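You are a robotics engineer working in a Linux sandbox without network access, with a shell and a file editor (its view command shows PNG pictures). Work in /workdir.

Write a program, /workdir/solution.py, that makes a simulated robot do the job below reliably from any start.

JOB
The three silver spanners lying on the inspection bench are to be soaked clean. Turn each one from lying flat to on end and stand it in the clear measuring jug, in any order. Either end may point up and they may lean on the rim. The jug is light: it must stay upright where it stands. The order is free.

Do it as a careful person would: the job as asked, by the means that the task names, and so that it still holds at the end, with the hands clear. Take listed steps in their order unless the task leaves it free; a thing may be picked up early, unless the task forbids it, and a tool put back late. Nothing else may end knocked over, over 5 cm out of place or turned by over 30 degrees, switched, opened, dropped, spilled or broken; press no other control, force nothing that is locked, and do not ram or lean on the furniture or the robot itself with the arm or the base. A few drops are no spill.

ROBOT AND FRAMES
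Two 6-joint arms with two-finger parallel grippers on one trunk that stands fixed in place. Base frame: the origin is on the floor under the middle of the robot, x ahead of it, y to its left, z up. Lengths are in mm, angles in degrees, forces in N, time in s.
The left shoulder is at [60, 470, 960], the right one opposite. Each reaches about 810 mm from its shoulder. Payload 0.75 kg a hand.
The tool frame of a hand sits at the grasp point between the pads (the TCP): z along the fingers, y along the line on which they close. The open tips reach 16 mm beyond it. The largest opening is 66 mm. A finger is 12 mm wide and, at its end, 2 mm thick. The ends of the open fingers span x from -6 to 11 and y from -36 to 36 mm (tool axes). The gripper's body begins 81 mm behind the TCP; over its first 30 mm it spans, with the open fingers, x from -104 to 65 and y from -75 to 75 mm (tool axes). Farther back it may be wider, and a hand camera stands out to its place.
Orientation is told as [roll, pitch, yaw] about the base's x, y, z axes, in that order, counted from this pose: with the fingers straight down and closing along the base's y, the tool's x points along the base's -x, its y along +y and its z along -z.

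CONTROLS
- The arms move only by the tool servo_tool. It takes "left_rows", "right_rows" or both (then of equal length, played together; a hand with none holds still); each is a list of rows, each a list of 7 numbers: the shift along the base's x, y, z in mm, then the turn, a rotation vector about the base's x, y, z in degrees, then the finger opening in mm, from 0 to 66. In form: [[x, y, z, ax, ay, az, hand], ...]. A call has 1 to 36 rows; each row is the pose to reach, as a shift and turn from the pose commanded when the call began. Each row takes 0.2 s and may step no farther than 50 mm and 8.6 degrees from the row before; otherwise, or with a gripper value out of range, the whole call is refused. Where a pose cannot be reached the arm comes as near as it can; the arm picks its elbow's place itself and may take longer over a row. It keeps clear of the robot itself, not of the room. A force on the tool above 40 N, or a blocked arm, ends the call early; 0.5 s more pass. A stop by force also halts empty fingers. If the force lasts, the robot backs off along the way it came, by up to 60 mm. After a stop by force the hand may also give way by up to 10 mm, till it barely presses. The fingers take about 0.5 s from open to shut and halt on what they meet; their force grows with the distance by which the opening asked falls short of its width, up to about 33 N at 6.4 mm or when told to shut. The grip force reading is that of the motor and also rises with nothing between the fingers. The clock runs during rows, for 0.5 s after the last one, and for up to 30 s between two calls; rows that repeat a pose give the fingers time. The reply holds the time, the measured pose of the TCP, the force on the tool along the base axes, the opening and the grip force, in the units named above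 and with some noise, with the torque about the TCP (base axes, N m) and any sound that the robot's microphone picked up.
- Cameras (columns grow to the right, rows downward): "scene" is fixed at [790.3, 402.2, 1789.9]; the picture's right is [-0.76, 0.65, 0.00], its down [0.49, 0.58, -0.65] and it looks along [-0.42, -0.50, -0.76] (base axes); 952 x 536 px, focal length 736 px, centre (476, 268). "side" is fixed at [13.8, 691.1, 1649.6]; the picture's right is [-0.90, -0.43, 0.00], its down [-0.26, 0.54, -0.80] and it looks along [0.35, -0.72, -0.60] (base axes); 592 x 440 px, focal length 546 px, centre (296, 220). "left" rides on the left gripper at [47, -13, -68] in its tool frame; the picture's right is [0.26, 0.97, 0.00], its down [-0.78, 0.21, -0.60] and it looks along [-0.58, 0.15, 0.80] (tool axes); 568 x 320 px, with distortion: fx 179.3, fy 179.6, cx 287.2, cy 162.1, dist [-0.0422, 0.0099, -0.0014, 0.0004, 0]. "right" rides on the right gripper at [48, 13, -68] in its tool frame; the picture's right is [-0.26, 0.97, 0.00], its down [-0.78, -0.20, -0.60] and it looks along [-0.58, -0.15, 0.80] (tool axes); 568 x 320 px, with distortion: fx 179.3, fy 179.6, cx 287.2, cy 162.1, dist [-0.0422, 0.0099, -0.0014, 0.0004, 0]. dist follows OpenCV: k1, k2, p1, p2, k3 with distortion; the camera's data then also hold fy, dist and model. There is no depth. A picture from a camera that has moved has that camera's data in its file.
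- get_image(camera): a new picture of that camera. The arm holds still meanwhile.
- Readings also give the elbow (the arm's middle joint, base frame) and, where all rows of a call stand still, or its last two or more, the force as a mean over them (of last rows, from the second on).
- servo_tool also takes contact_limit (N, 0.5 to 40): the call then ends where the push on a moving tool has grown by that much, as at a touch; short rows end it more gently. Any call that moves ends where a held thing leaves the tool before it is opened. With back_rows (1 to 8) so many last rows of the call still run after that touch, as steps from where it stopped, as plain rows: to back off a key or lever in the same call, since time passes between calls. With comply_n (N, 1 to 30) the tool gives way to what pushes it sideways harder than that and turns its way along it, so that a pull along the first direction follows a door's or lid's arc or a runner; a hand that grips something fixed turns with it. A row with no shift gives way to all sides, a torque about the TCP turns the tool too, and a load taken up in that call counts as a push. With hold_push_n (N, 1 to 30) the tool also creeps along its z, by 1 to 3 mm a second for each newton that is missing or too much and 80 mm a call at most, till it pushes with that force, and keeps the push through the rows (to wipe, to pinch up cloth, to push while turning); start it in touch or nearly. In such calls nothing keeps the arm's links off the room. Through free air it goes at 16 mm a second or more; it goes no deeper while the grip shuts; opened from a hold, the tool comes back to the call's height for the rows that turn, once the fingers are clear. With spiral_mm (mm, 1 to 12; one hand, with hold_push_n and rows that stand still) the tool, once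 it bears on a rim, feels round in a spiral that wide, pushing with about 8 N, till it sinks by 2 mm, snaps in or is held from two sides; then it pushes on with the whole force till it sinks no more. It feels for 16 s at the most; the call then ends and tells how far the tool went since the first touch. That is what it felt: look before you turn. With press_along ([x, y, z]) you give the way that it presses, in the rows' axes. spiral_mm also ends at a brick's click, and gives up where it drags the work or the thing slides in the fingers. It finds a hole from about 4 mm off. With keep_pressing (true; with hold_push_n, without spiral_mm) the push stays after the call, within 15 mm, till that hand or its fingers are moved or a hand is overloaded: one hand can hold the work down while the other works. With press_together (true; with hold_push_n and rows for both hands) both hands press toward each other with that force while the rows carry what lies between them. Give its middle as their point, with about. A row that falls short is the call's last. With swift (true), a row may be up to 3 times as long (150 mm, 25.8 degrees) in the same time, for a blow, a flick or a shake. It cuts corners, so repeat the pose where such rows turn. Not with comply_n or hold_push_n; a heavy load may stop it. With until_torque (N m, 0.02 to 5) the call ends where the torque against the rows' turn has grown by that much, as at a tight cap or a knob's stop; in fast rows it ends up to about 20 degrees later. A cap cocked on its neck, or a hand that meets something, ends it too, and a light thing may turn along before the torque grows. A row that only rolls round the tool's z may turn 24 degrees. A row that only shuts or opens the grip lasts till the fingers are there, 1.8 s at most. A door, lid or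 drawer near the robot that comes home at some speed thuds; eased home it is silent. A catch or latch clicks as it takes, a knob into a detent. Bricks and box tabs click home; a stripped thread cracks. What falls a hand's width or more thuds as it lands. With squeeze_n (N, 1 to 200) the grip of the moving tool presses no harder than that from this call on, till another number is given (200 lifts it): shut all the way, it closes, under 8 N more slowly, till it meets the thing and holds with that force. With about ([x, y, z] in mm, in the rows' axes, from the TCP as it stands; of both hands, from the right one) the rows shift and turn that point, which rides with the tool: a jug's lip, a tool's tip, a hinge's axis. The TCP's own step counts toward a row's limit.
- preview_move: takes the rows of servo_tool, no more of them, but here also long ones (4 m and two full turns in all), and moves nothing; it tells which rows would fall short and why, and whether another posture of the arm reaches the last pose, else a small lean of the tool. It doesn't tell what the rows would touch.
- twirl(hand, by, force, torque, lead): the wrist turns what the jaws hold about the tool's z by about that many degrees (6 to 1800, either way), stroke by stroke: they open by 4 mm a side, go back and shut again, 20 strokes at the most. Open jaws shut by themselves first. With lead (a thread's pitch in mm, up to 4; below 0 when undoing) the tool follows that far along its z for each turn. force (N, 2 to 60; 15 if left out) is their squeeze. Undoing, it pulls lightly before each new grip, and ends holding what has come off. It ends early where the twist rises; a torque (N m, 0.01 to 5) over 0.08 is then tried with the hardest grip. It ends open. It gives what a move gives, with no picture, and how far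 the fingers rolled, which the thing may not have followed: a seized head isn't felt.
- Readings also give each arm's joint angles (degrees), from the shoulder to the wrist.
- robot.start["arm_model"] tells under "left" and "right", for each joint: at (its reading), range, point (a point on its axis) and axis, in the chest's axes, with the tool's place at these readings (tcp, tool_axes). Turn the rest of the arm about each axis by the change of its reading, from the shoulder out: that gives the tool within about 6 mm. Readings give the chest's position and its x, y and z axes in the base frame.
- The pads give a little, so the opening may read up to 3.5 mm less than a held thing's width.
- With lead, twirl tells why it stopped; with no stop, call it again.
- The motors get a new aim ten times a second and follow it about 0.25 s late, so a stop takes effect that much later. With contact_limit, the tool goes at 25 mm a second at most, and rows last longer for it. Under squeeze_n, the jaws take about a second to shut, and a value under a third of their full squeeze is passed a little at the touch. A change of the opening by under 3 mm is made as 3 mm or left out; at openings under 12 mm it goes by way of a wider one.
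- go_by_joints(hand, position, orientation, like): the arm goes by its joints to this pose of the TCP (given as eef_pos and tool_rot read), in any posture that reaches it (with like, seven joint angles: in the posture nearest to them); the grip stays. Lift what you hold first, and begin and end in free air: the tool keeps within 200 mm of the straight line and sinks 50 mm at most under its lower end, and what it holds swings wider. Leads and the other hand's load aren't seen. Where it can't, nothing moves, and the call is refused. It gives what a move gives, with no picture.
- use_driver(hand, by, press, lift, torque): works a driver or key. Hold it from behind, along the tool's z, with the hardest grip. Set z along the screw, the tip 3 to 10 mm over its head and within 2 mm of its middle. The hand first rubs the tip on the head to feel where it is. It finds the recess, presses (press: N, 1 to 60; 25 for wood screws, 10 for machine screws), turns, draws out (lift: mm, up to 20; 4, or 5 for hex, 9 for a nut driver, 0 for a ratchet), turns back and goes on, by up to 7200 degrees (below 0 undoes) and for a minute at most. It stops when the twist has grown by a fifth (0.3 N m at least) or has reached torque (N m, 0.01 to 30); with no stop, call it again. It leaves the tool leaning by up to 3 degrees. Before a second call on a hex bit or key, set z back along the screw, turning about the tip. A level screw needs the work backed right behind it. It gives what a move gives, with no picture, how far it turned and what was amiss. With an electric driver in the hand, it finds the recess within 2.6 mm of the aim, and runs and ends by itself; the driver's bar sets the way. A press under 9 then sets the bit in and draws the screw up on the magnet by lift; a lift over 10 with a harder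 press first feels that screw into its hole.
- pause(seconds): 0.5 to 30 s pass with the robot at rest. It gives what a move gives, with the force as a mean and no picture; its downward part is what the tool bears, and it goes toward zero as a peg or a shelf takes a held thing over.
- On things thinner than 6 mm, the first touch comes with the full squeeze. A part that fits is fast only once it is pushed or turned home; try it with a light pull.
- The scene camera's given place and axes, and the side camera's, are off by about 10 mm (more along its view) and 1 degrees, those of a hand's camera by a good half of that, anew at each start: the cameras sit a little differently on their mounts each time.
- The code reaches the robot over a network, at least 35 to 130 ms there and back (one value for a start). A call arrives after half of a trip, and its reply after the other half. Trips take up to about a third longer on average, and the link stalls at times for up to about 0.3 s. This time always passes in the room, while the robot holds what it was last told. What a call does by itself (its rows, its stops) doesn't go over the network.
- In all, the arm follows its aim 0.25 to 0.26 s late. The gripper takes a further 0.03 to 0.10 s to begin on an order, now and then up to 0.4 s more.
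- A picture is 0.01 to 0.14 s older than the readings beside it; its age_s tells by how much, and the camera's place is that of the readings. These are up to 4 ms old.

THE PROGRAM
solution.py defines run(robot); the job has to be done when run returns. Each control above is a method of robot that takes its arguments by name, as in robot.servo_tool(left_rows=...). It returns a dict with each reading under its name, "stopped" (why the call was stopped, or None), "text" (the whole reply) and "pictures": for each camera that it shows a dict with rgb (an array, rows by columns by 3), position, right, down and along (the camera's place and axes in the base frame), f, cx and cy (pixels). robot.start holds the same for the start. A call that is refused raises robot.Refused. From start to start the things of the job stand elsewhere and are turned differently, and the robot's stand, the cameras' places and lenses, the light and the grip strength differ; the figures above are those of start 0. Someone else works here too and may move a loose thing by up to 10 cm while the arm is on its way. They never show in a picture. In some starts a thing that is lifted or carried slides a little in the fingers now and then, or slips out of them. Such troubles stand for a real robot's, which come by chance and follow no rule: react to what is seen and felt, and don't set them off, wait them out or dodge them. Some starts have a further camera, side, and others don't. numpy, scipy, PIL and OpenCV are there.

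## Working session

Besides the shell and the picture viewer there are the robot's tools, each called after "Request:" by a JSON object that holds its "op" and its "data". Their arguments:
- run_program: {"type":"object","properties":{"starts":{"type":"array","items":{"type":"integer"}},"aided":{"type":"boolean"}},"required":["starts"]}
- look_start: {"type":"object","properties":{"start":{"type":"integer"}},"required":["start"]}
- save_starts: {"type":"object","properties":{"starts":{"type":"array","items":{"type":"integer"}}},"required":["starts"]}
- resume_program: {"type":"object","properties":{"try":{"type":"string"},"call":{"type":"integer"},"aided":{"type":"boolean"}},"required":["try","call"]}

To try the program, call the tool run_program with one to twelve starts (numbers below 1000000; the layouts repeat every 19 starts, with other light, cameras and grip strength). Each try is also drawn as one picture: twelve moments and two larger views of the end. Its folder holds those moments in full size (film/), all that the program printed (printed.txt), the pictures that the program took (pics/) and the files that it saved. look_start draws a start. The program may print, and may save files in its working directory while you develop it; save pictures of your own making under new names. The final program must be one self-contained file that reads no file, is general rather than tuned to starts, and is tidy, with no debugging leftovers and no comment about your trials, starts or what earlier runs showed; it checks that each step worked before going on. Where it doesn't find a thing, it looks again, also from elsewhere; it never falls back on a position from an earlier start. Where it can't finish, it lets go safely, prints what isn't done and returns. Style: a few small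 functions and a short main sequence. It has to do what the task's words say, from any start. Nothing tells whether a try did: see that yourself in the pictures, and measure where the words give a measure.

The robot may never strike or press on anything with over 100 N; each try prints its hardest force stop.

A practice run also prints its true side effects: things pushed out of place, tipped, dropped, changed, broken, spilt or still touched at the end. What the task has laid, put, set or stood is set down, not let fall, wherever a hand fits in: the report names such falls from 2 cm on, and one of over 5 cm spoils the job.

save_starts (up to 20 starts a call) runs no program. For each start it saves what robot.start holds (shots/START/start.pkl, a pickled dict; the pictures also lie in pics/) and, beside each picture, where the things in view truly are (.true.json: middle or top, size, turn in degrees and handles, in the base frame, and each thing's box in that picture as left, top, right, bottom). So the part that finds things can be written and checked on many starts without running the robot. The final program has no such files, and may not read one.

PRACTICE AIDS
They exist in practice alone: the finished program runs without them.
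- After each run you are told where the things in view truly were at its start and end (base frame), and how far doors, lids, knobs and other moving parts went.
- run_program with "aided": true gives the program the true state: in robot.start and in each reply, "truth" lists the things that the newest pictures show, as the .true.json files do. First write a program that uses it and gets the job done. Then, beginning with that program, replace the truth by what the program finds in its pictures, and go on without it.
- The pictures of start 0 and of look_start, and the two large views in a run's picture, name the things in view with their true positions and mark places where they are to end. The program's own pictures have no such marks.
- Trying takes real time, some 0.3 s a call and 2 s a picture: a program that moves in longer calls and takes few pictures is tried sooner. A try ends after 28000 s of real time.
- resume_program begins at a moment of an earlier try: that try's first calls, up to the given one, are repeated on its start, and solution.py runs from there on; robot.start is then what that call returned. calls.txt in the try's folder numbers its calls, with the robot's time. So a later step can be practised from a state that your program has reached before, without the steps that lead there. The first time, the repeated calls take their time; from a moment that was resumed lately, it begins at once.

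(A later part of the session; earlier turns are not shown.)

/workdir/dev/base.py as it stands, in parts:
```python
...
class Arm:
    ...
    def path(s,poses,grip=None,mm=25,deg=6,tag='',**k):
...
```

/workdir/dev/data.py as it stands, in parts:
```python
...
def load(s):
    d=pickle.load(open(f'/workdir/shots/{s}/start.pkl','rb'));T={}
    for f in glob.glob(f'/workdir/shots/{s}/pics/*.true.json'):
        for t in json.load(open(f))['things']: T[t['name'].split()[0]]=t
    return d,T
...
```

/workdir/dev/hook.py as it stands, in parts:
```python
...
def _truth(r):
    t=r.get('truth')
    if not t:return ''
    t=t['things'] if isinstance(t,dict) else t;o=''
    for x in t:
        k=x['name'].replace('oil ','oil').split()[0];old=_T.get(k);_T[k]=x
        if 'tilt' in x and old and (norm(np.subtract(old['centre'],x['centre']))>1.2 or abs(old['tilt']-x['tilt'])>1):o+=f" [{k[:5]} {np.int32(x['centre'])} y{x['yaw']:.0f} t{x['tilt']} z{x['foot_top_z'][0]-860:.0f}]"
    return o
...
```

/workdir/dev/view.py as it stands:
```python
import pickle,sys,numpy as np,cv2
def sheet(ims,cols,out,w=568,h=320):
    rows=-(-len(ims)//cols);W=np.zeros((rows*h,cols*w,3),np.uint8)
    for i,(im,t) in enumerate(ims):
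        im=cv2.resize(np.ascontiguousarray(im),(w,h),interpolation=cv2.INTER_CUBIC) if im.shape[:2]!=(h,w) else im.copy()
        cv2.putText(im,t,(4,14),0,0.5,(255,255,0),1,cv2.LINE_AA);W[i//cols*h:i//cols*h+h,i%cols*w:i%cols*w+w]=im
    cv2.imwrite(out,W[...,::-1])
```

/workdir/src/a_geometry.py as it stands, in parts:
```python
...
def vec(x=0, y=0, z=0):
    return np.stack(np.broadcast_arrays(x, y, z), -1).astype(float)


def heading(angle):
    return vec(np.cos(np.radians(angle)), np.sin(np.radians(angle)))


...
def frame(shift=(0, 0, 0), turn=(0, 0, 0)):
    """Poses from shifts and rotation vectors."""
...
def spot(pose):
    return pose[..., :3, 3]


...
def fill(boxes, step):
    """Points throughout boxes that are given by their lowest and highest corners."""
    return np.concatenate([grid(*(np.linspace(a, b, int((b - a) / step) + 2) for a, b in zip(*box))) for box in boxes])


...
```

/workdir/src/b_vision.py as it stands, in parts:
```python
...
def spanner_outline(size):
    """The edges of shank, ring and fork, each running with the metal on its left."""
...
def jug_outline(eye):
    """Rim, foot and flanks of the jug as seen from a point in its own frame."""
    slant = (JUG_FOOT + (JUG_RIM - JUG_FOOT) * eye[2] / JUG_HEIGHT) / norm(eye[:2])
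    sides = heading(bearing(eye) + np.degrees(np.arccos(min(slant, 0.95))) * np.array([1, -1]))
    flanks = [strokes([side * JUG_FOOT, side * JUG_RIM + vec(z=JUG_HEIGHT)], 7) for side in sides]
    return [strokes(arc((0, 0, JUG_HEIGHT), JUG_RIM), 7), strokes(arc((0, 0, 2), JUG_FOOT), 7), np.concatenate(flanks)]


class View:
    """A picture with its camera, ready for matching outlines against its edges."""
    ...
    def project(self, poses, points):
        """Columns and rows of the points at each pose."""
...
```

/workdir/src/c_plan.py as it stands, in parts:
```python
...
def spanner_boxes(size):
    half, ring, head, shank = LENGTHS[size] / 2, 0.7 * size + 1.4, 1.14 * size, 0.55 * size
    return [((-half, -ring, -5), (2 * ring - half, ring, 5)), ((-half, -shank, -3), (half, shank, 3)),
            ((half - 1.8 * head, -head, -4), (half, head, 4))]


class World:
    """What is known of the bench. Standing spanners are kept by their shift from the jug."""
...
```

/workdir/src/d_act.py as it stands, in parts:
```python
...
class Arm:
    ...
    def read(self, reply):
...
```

Request:
{"op": "run_program", "data": {"starts": [9], "aided": true}}

```text
start 9: the program ran to its end; ended at 86 s after 66 calls; force stops 0; side effects: spanner is still touched; picture: runs/013_start9/film.png
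truly, at the start (base frame, mm): nineteen millimetre spanner middle [390.0, -50.0, 865.0], turned -90.0 degrees; measuring jug middle [515.0, -90.0, 932.0], turned 0.0 degrees; seventeen millimetre spanner middle [330.0, -50.0, 865.0], turned -90.0 degrees; thirteen millimetre spanner middle [270.0, -50.0, 864.0], turned -90.0 degrees; press lever middle [402.0, 256.0, 1180.0], turned to -0.0 degrees (shut 0.0, open 100.0); oil can middle [360.0, 500.0, 953.0], turned -15.0 degrees; press ram middle [360.0, 200.0, 1052.0], slid to -0.0 (shut 0.0, open 60.0); oil pad tin middle [535.0, 510.0, 870.0], turned -90.0 degrees; rubber stamp middle [550.0, 380.0, 899.0], turned -10.0 degrees; degreaser spray bottle trigger middle [680.0, 551.0, 1040.0], turned to -0.0 degrees (shut 0.0, open 20.0); steel end plug middle [495.0, 265.0, 871.0], turned 50.0 degrees
truly, at the end (base frame, mm): nineteen millimetre spanner middle [390.0, -50.0, 865.0], turned -90.0 degrees; measuring jug middle [515.0, -90.0, 932.0], turned 0.0 degrees; seventeen millimetre spanner middle [330.0, -50.0, 865.0], turned -90.0 degrees; thirteen millimetre spanner middle [127.0, -571.0, 1019.0], turned 121.0 degrees; press lever middle [402.0, 256.0, 1180.0], turned to -0.0 degrees (shut 0.0, open 100.0); oil can middle [360.0, 500.0, 953.0], turned -15.0 degrees; press ram middle [360.0, 200.0, 1052.0], slid to -0.0 (shut 0.0, open 60.0); oil pad tin middle [535.0, 510.0, 870.0], turned -90.0 degrees; rubber stamp middle [550.0, 380.0, 899.0], turned -10.0 degrees; degreaser spray bottle trigger middle [680.0, 551.0, 1040.0], turned to -0.0 degrees (shut 0.0, open 20.0); steel end plug middle [495.0, 265.0, 871.0], turned 50.0 degrees
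truly, parts that move: press lever turns from 0 (shut) to 100 (open) degrees: -0 at the start, -0 to -0 on the way, -0 at the end; press ram slides from 0 (shut) to 60 (open) mm: -0 at the start, -0 to -0 on the way, -0 at the end; degreaser spray bottle trigger turns from 0 (shut) to 20 (open) degrees: -0 at the start, -0 to -0 on the way, -0 at the end; jaw drawer slides from 0 (shut) to 380 (open) mm: 0 at the start, 0 to 0 on the way, 0 at the end
```

```bash
cd /workdir; cat runs/013_start9/out.txt | cut -c1-230 | head -120
```

```text
look: view 0 left q[495.   0.  29.   0. 116.   0.] mount 0.49 [ 56.5 -10.4 -71.6] (0.3s)
look: view 1 right q[581.  60.  42.   0. 122.  60.] mount 0.54 [ 42.7  10.5 -62.1] (0.3s)
note_spanners: 1.05/201 1.02/215 0.92/175 -> 17:[-5.  -3.4  1. ] y-91 19:[-6.  -2.6  1. ] y-91 13:[-2.6 -2.6  2. ] y-91 (0.6s)
plan_pick: right 13 tip[29.8  0.  -6. ] lean28 az0 side0  (3.0s)
  #1 12s take_next/travel r n20 d[  10  -97 -126   24  -23   87   48] p[ 259 -239 1066] F[-7 -5 -4] o48.1  
  #2 12s travel/move r n1 d[ 6  4  0  0 -1 -1 48] p[ 267 -235 1067] F[-6 -7 -3] o48.1  
  #3 pic right 
look: view 2 right q[372.  33.  41.  26.  71. -62.] mount 0.20 [ 42.9  11.6 -63.3] (0.3s)
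note_jug: False [ 6.5 -0.9 -2.1] yaw 2 score 0.20 tilt [-3.4  1.5] (0.5s)
note_spanners: 1.08/201 0.98/170 0.91/216 -> 17:[ 3.  -9.3  1.8] y-90 13:[  5.2 -11.   -1.9] y-89 19:[ 1.5 -6.7  0.9] y-91 (0.8s)
plan_pick: right 13 tip[29.8  0.  -6. ] lean28 az0 side0  (2.0s)
  #4 18s take_next/travel r n6 d[   9   67 -135    0    0    1   48] p[ 280 -168  938] F[1 0 6] o48.1   [steel [500 120 871] y-90 t0 z0] [steel [495 265 871] y50 t0 z0] [steel [510 190 871] y-20 t0 z0]
  #5 19s travel/move r n1 d[-4  0 -6 -1  1  0 48] p[ 276 -167  931] F[2 0 6] o48.1   [steel [500 120 871] y-90 t0 z0] [steel [495 265 871] y50 t0 z0] [steel [510 190 871] y-20 t0 z0]
  #6 pic right  [steel [500 120 871] y-90 t0 z0] [steel [495 265 871] y50 t0 z0] [steel [510 190 871] y-20 t0 z0]
look: view 3 right q[331.  43.  64.  33.  43. -69.] mount 0.39 [ 42.4  10.2 -61. ] (0.3s)
note_jug: False [ 6.5 -0.9 -2.1] yaw 2 score 0.09 tilt [-1.1  1.7] (0.6s)
note_spanners: 0.78/167 0.73/206 -> 13:[-2.9 -5.1 -1.3] y-89 17:[-6.7 -6.7  1.8] y-89 (0.5s)
plan_pick: right 13 tip[29.8  0.  -6. ] lean28 az0 side0  (1.4s)
  #7 24s grasp/move r n7 d[ -8  78 -26  -2   0   1  48] p[265 -93 900] F[ -7 -10   1] o48.1   [steel [500 120 871] y-90 t0 z0] [steel [510 190 871] y-20 t0 z0] [steel [495 265 871] y50 t0 z0]
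  #8 24s grasp/move r n1 d[ 3  4  5  1 -1  0 48] p[269 -88 904] F[ -7 -10   0] o48.1   [steel [500 120 871] y-90 t0 z0] [steel [510 190 871] y-20 t0 z0] [steel [495 265 871] y50 t0 z0]
  #9 26s grasp/move r n3 d[ -1  -1 -17   0   0   0  48] p[269 -86 891] F[0 0 5] o48.1   [steel [500 120 871] y-90 t0 z0] [steel [510 190 871] y-20 t0 z0] [steel [495 265 871] y50 t0 z0]
  #10 26s grasp/move r n1 d[-1 -3 -4  0  0  0 48] p[267 -88 887] F[1 2 6] o48.1   [steel [500 120 871] y-90 t0 z0] [steel [510 190 871] y-20 t0 z0] [steel [495 265 871] y50 t0 z0]
  #11 32s grasp/touch_down r n17 d[0 0 0 0 0 0 0] p[267 -88 876] F[-2 -3  6] o14.0   [steel [500 120 871] y-90 t0 z0] [steel [510 190 871] y-20 t0 z0] [steel [495 265 871] y50 t0 z0]
  #12 34s stand/move r n7 d[ 0  0 70  8 -4  0  0] p[266 -88 929] F[ 6 11 -6] o14.0   [thirt [269 -48 922] y-89 t8 z46] [steel [500 120 871] y-90 t0 z0] [steel [510 190 871] y-20 t0 z0] [steel [495 265 871] y50 t0 z0]
  #13 34s stand/move r n2 d[ 1  0 16  2 -1  0  0] p[267 -87 946] F[ 7 11 -4] o14.0   [thirt [270 -47 939] y-89 t10 z61] [steel [500 120 871] y-90 t0 z0] [steel [510 190 871] y-20 t0 z0] [steel [495 265 871] y50 t0 z0]
  #14 pic right  [steel [500 120 871] y-90 t0 z0] [steel [510 190 871] y-20 t0 z0] [steel [495 265 871] y50 t0 z0]
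look: view 4 right q[360.  53.  66.  35.  33. -65.] mount 0.39 [ 42.4  10.2 -61. ] (0.0s)
note_grip: 0.16 tip[29.8  0.  -6. ] lean28 az-0 side0 (0.1s)
plan_stand: 8.5 foot[-0. 14.] lean17 az25 tool42 q[533.  32.  72.  42.  54. 118.] entry[531.  26.  57.  54.  60. 114.] centre [501.2 -56.8 949.8] (0.2s)
  #15 42s stand/travel r n34 d[ 155  -81  229  -16 -127  109    0] p[ 422 -169 1183] F[-13  -3  -8] o14.0   [thirt [ 424 -157 1148] y-1 t90 z200] [steel [500 120 871] y-90 t0 z0]
  #16 43s travel/move r n1 d[ 0  1 -8  3 -1 -1  0] p[ 427 -166 1167] F[12  4  5] o14.0   [thirt [ 429 -152 1134] y-47 t92 z186] [steel [495 265 871] y50 t0 z0]
  #17 44s travel/move r n1 d[-5 -2  7  1 -1  0  0] p[ 424 -167 1170] F[16  6  6] o14.0   [thirt [ 426 -153 1137] y-64 t93 z189] [steel [500 120 871] y-90 t0 z0]
  #18 pic right  [steel [495 265 871] y50 t0 z0] [steel [500 120 871] y-90 t0 z0]
look: view 5 right q[466.  22.  49.  57.  62. 109.] mount 0.39 [ 42.4  10.2 -61. ] (0.0s)
note_jug: False [ 6.5 -0.9 -2.1] yaw 2 score 0.16 tilt [-2.2  4.8] (0.5s)
Trying again: the jug is not in sight
  #19 46s back_off/set_jaws l n2 d[ 0  0  0  0  0  0 48] p[ 301  470 1191] F[1 1 1] o48.1   [steel [495 265 871] y50 t0 z0] [steel [500 120 871] y-90 t0 z0]
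  #20 pic right  [steel [495 265 871] y50 t0 z0] [steel [500 120 871] y-90 t0 z0]
look: view 6 right q[466.  22.  49.  57.  62. 109.] (0.0s)
note_grip: 0.17 tip[29.8  0.  -6. ] lean28 az-0 side0 (0.0s)
plan_stand: 8.5 foot[-0. 14.] lean17 az25 tool42 q[533.  32.  72.  42.  54. 118.] entry[531.  26.  57.  54.  60. 114.] centre [501.2 -56.8 949.8] (0.1s)
  #21 47s stand/travel r n1 d[-2 -1  4  0 -1  0  0] p[ 423 -168 1171] F[ 4  3 -6] o14.0   [steel [495 265 871] y50 t0 z0] [steel [500 120 871] y-90 t0 z0]
  #22 48s travel/move r n1 d[-1 -1  3  0  0  0  0] p[ 422 -168 1174] F[ 2  2 -7] o14.0   [thirt [ 425 -154 1141] y-70 t93 z193] [steel [495 265 871] y50 t0 z0] [steel [500 120 871] y-90 t0 z0]
  #23 pic right  [steel [495 265 871] y50 t0 z0] [steel [500 120 871] y-90 t0 z0]
look: view 7 right q[467.  22.  49.  57.  62. 109.] (0.0s)
note_jug: False [ 6.5 -0.9 -2.1] yaw 2 score 0.14 tilt [4.7 2.8] (0.6s)
Trying again: the jug is not in sight
  #24 50s back_off/set_jaws l n2 d[ 0  0  0  0  0  0 48] p[ 301  470 1191] F[1 1 0] o48.1   [steel [495 265 871] y50 t0 z0] [steel [500 120 871] y-90 t0 z0]
  #25 pic right  [steel [495 265 871] y50 t0 z0] [steel [500 120 871] y-90 t0 z0]
look: view 8 right q[467.  22.  49.  57.  62. 109.] (0.0s)
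note_grip: 0.17 tip[29.8  0.  -6. ] lean28 az-0 side0 (0.0s)
plan_stand: 8.5 foot[-0. 14.] lean17 az25 tool42 q[533.  32.  72.  42.  54. 118.] entry[531.  26.  57.  54.  60. 114.] centre [501.2 -56.8 949.8] (0.1s)
  #26 51s stand/travel r n1 d[0 0 0 0 0 0 0] p[ 422 -169 1175] F[ 4  3 -5] o14.0   [steel [495 265 871] y50 t0 z0] [steel [500 120 871] y-90 t0 z0]
  #27 51s travel/move r n1 d[ 0  0 -1  0  0  0  0] p[ 422 -169 1176] F[ 4  2 -4] o14.0   [steel [495 265 871] y50 t0 z0] [steel [500 120 871] y-90 t0 z0]
  #28 pic right  [steel [495 265 871] y50 t0 z0] [steel [500 120 871] y-90 t0 z0]
look: view 9 right q[467.  22.  49.  57.  62. 109.] (0.0s)
note_jug: False [ 6.5 -0.9 -2.1] yaw 2 score 0.15 tilt [5.5 1.4] (0.4s)
Trying again: the jug is not in sight
  #29 53s back_off/set_jaws l n2 d[ 0  0  0  0  0  0 48] p[ 301  470 1191] F[0 0 1] o48.1   [steel [495 265 871] y50 t0 z0] [steel [500 120 871] y-90 t0 z0]
  #30 pic right  [steel [495 265 871] y50 t0 z0] [steel [500 120 871] y-90 t0 z0]
look: view 10 right q[467.  22.  49.  57.  62. 109.] (0.0s)
note_grip: 0.17 tip[29.8  0.  -6. ] lean28 az-0 side0 (0.1s)
plan_stand: 8.5 foot[-0. 14.] lean17 az25 tool42 q[533.  32.  72.  42.  54. 118.] entry[531.  26.  57.  54.  60. 114.] centre [501.2 -56.8 949.8] (0.2s)
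  #31 54s stand/travel r n1 d[ 0  1 -1  0  0  0  0] p[ 422 -168 1176] F[10  2  1] o14.0   [steel [495 265 871] y50 t0 z0] [steel [500 120 871] y-90 t0 z0]
  #32 55s travel/move r n1 d[ 0  0 -2  0  0  0  0] p[ 423 -168 1175] F[15  3  5] o14.0   [thirt [ 426 -154 1142] y-78 t93 z194] [steel [495 265 871] y50 t0 z0] [steel [500 120 871] y-90 t0 z0]
  #33 pic right  [steel [495 265 871] y50 t0 z0] [steel [500 120 871] y-90 t0 z0]
look: view 11 right q[467.  22.  49.  57.  61. 109.] (0.0s)
note_jug: False [ 6.5 -0.9 -2.1] yaw 2 score 0.15 tilt [5.1 1.2] (0.5s)
Trying again: the jug is not in sight
  #34 57s back_off/set_jaws l n2 d[ 0  0  0  0  0  0 48] p[ 301  470 1191] F[0 0 1] o48.1   [steel [495 265 871] y50 t0 z0] [steel [500 120 871] y-90 t0 z0]
  #35 pic right  [steel [495 265 871] y50 t0 z0] [steel [500 120 871] y-90 t0 z0]
look: view 12 right q[467.  22.  49.  57.  61. 109.] (0.0s)
note_grip: 0.19 tip[29.8  0.  -6. ] lean28 az-0 side0 (0.0s)
plan_stand: 8.5 foot[-0. 14.] lean17 az25 tool42 q[533.  32.  72.  42.  54. 118.] entry[531.  26.  57.  54.  60. 114.] centre [501.2 -56.8 949.8] (0.1s)
  #36 58s stand/travel r n1 d[-1  0 -1  0  0  0  0] p[ 423 -168 1175] F[13  3  3] o14.0   [steel [495 265 871] y50 t0 z0] [steel [500 120 871] y-90 t0 z0]
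  #37 59s travel/move r n1 d[-1  0 -1  0  0  0  0] p[ 420 -168 1174] F[6 4 0] o14.0   [thirt [ 423 -154 1141] y-70 t93 z193] [steel [495 265 871] y50 t0 z0] [steel [500 120 871] y-90 t0 z0]
  #38 pic right  [steel [495 265 871] y50 t0 z0] [steel [500 120 871] y-90 t0 z0]
look: view 13 right q[466.  22.  49.  57.  62. 109.] (0.0s)
note_jug: False [ 6.5 -0.9 -2.1] yaw 2 score 0.14 tilt [  2.1 -10.6] (0.6s)
Trying again: the jug is not in sight
  #39 60s back_off/set_jaws l n2 d[ 0  0  0  0  0  0 48] p[ 301  470 1191] F[0 1 0] o48.1   [steel [495 265 871] y50 t0 z0] [steel [500 120 871] y-90 t0 z0]
  #40 pic right  [steel [495 265 871] y50 t0 z0] [steel [500 120 871] y-90 t0 z0]
look: view 14 right q[466.  22.  49.  57.  62. 109.] (0.0s)
note_grip: 0.18 tip[29.8  0.  -6. ] lean28 az-0 side0 (0.1s)
plan_stand: 8.5 foot[-0. 14.] lean17 az25 tool42 q[533.  32.  72.  42.  54. 118.] entry[531.  26.  57.  54.  60. 114.] centre [501.2 -56.8 949.8] (0.1s)
  #41 62s stand/travel r n1 d[2 0 0 0 0 0 0] p[ 420 -168 1174] F[ 1  1 -4] o14.0   [steel [495 265 871] y50 t0 z0] [steel [500 120 871] y-90 t0 z0]
  #42 62s travel/move r n1 d[2 0 0 0 0 0 0] p[ 420 -168 1175] F[-7  0 -6] o14.0   [steel [495 265 871] y50 t0 z0] [steel [500 120 871] y-90 t0 z0]
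  #43 pic right  [steel [495 265 871] y50 t0 z0] [steel [500 120 871] y-90 t0 z0]
look: view 15 right q[466.  22.  48.  57.  62. 109.] (0.0s)
note_jug: False [ 6.5 -0.9 -2.1] yaw 2 score 0.14 tilt [2.5 4.2] (0.5s)
Trying again: the jug is not in sight
  #44 64s back_off/set_jaws l n2 d[ 0  0  0  0  0  0 48] p[ 301  470 1191] F[0 0 0] o48.1   [thirt [ 423 -154 1143] y-70 t93 z195] [steel [495 265 871] y50 t0 z0] [steel [500 120 871] y-90 t0 z0]
  #45 pic right  [steel [495 265 871] y50 t0 z0] [steel [500 120 871] y-90 t0 z0]
look: view 16 right q[466.  22.  48.  57.  62. 109.] (0.0s)
note_grip: 0.19 tip[29.8  0.  -6. ] lean28 az-0 side0 (0.1s)
plan_stand: 8.5 foot[-0. 14.] lean17 az25 tool42 q[533.  32.  72.  42.  54. 118.] entry[531.  26.  57.  54.  60. 114.] centre [501.2 -56.8 949.8] (0.2s)
  #46 65s stand/travel r n1 d[ 2  0 -1  0  0  0  0] p[ 420 -168 1177] F[-9 -1 -7] o14.0   [steel [495 265 871] y50 t0 z0] [steel [500 120 871] y-90 t0 z0]
  #47 66s travel/move r n1 d[ 2  0 -3  0  0  0  0] p[ 421 -168 1178] F[-4 -3 -2] o14.0   [thirt [ 425 -154 1145] y-79 t93 z197] [steel [495 265 871] y50 t0 z0] [steel [500 120 871] y-90 t0 z0]
  #48 pic right  [steel [495 265 871] y50 t0 z0] [steel [500 120 871] y-90 t0 z0]
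look: view 17 right q[467.  22.  48.  57.  62. 109.] (0.0s)
note_jug: False [ 6.5 -0.9 -2.1] yaw 2 score 0.15 tilt [5.  1.6] (0.5s)
Trying again: the jug is not in sight
  #49 68s back_off/set_jaws l n2 d[ 0  0  0  0  0  0 48] p[ 301  470 1191] F[0 1 0] o48.1   [steel [495 265 871] y50 t0 z0] [steel [500 120 871] y-90 t0 z0]
  #50 pic right  [steel [495 265 871] y50 t0 z0] [steel [500 120 871] y-90 t0 z0]
look: view 18 right q[467.  22.  48.  57.  62. 109.] (0.0s)
note_grip: 0.19 tip[29.8  0.  -6. ] lean28 az-0 side0 (0.1s)
plan_stand: 8.5 foot[-0. 14.] lean17 az25 tool42 q[533.  32.  72.  42.  54. 118.] entry[531.  26.  57.  54.  60. 114.] centre [501.2 -56.8 949.8] (0.2s)
  #51 69s stand/travel r n1 d[ 1  0 -4  0  0  0  0] p[ 422 -169 1178] F[-2  0  2] o14.0   [steel [495 265 871] y50 t0 z0] [steel [500 120 871] y-90 t0 z0]
  #52 70s travel/move r n1 d[ 0  0 -4  0  1  0  0] p[ 423 -169 1176] F[ 1 -1  4] o14.0   [thirt [ 426 -154 1143] y-77 t93 z195] [steel [495 265 871] y50 t0 z0] [steel [500 120 871] y-90 t0 z0]
  #53 pic right  [steel [495 265 871] y50 t0 z0] [steel [500 120 871] y-90 t0 z0]
look: view 19 right q[466.  21.  49.  57.  62. 109.] (0.0s)
note_jug: False [ 6.5 -0.9 -2.1] yaw 2 score 0.14 tilt [5.3 1.2] (0.4s)
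Trying again: the jug is not in sight
  #54 71s back_off/set_jaws l n2 d[ 0  0  0  0  0  0 48] p[ 301  470 1191] F[0 0 0] o48.1   [steel [495 265 871] y50 t0 z0] [steel [500 120 871] y-90 t0 z0]
  #55 pic right  [steel [495 265 871] y50 t0 z0] [steel [500 120 871] y-90 t0 z0]
look: view 20 right q[466.  21.  49.  57.  62. 109.] (0.0s)
note_grip: 0.19 tip[29.8  0.  -6. ] lean28 az-0 side0 (0.1s)
plan_stand: 8.5 foot[-0. 14.] lean17 az25 tool42 q[533.  32.  72.  42.  54. 118.] entry[531.  26.  57.  54.  60. 114.] centre [501.2 -56.8 949.8] (0.1s)
  #56 72s stand/travel r n1 d[-1  1 -2  0  0  0  0] p[ 423 -169 1174] F[ 0 -1  3] o14.0   [thirt [ 426 -155 1141] y-73 t93 z193] [steel [495 265 871] y50 t0 z0] [steel [500 120 871] y-90 t0 z0]
  #57 73s travel/move r n1 d[-1  1  0  0  0  0  0] p[ 423 -168 1171] F[-7 -3 -3] o14.0   [thirt [ 425 -154 1138] y-61 t93 z190] [steel [495 265 871] y50 t0 z0] [steel [500 120 871] y-90 t0 z0]
```

```bash
cd /workdir; sed -i "s/if 'tilt' in x and old and/if 'tilt' in x and k!='steel' and old and/" dev/hook.py
cat > dev/lib.py <<'E'
import sys,time,pickle,glob;sys.path.insert(0,'/workdir/dev')
from view import sheet
exec(''.join(open(f).read() for f in sorted(glob.glob('/workdir/src/*.py'))))
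np.set_printoptions(precision=1,suppress=True,linewidth=200);cv2.setNumThreads(1)
N={13:'thirteen',17:'seventeen',19:'nineteen'}
def logs(r):return pickle.load(open(glob.glob(f'/workdir/runs/{r}*/log.pkl')[0] if '_' not in r else f'/workdir/runs/{r}/log.pkl','rb'))
def mk(e):
    V=View(e['pic']);V.pose=e['pose'];W=World();W.__dict__.update(e['world']);return V,W
def tj(e):
    J=e['truth']['measuring'];return frame(np.array(J['centre'])-15*heading(J['yaw'])-vec(z=72),vec(z=J['yaw']))
def draw(im,V,pose,parts,col,k=1):
    u,v=V.project(pose,np.concatenate(parts)[:,0])
    for a,b in zip(u,v):
        if abs(a)<2000 and abs(b)<2000:cv2.circle(im,(int((a+.5)*k*8-4),int((b+.5)*k*8-4)),5,col,-1,cv2.LINE_AA,3)
def big(V,k):return cv2.resize(V.rgb,None,fx=k,fy=k,interpolation=cv2.INTER_CUBIC)
def djug(im,V,J,col,k=1):draw(im,V,J,jug_outline(spot(inv(J)@V.pose)),col,k)
E
cat > dev/show.py <<'E'
from lib import *
L=logs(sys.argv[1]);ids=eval(sys.argv[2]);k=float(sys.argv[3]) if len(sys.argv)>3 else 1;ims=[]
for i in ids:
    e=L[i];V,_=mk(e);im=big(V,k);n=L[min(i+1,len(L)-1)];W=mk(n)[1]
    if len(sys.argv)<5:
        if W.jug is not None:djug(im,V,W.jug,(255,0,0),k)
        for s,P in W.lying.items():draw(im,V,P,spanner_outline(s),(0,0,255),k)
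        for s,P in W.standing.items():
            if s!=e['held']:draw(im,V,frame(spot(W.jug))@P,spanner_outline(s),(255,0,255),k)
        if e['held']:draw(im,V,e['tool']@inv(n['grip']),spanner_outline(e['held']),(255,255,0),k)
    ims.append((im,f"{i} {e['who']}"))
sheet(ims,2 if k>1 else 3,'/tmp/s.png',int(568*k),int(320*k))
E
python3 dev/show.py 013 2,3,4,5 1.5
```

```text
(no output)
```

View /tmp/s.png

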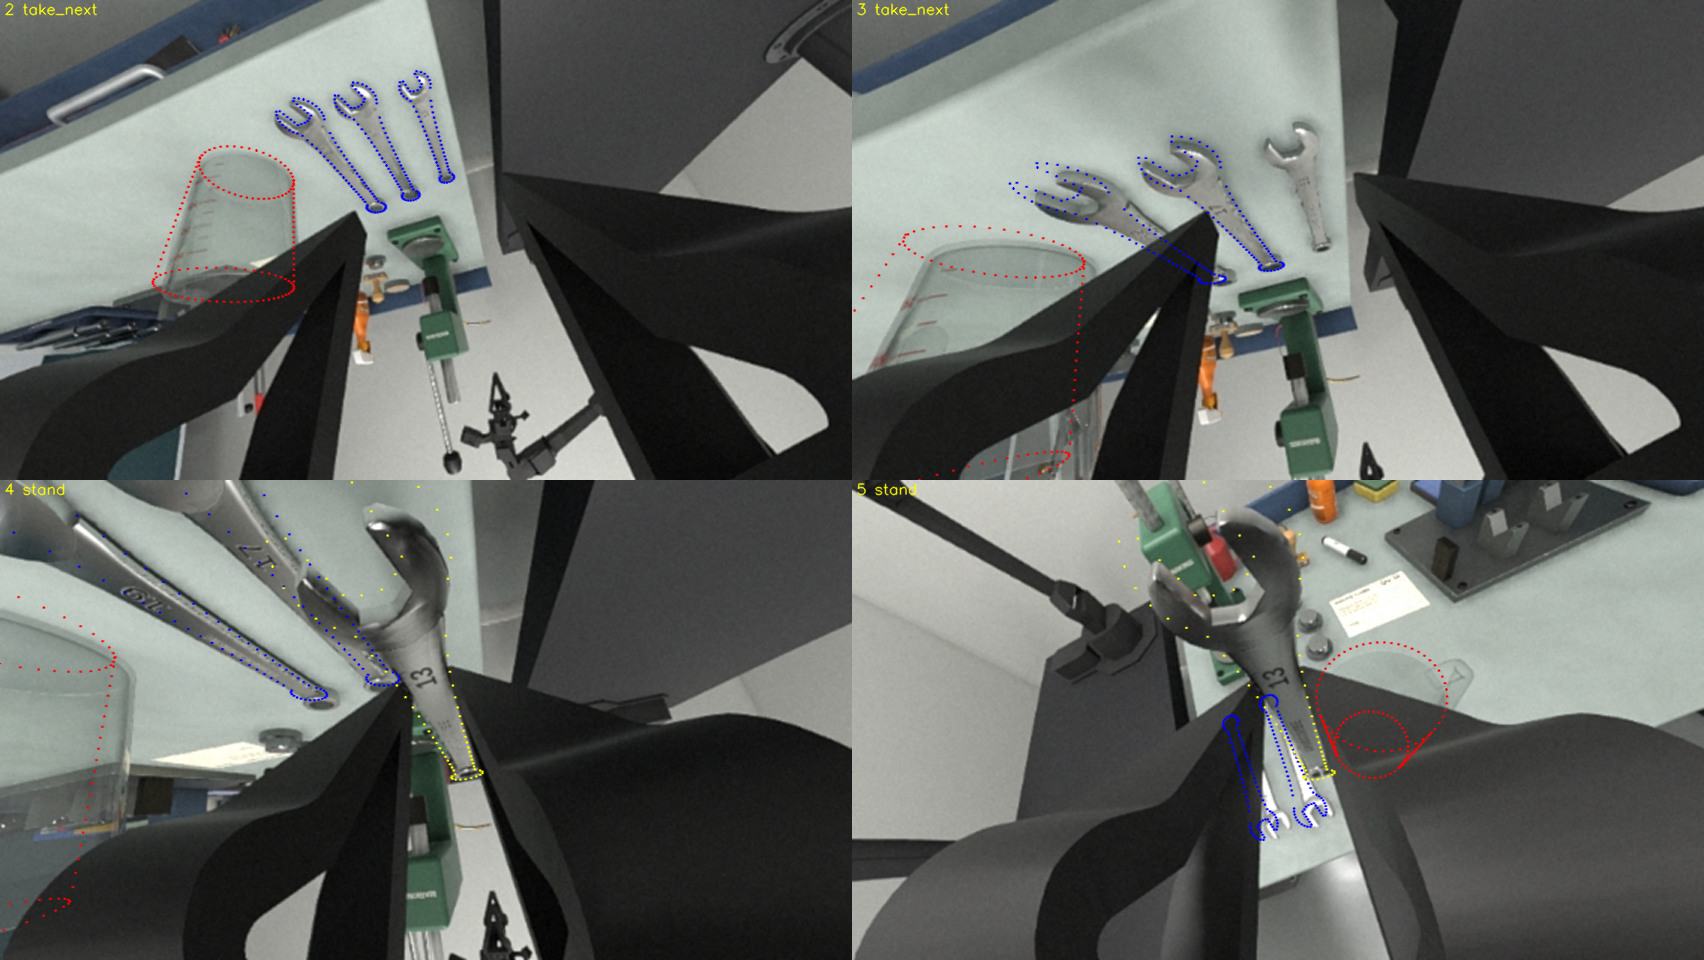

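```bash
cd /workdir; cat > /tmp/t.py <<'E'
import sys;sys.path.insert(0,'/workdir/dev')
from lib import *
L=logs('013');ims=[]
FINGER=np.array([(8,0,17),(-4,0,17),(-26,0,-80),(21,38,-30),(17,52,-34),(-30,60,-70)])
for i in (0,2,4,5):
    e=L[i];V,W=mk(e);im=V.rgb.copy()
    for side in(1,-1):
        P=(FINGER+(0,e['open']/2,0))*(1,side,1)
        cv2.polylines(im,[cv2.convexHull(np.int32(np.stack(V.project(e['tool'],P),1)))],True,(255,0,0))
    if e['held']:
        for box in spanner_boxes(e['held']):
            cv2.polylines(im,[cv2.convexHull(np.int32(np.stack(V.project(e['tool']@inv(e['grip']),fill([box],1000)),1)))],True,(255,255,0))
    ims.append((im,str(i)))
sheet(ims,2,'/tmp/s.png')
E
python3 /tmp/t.py
```

```text
(no output)
```

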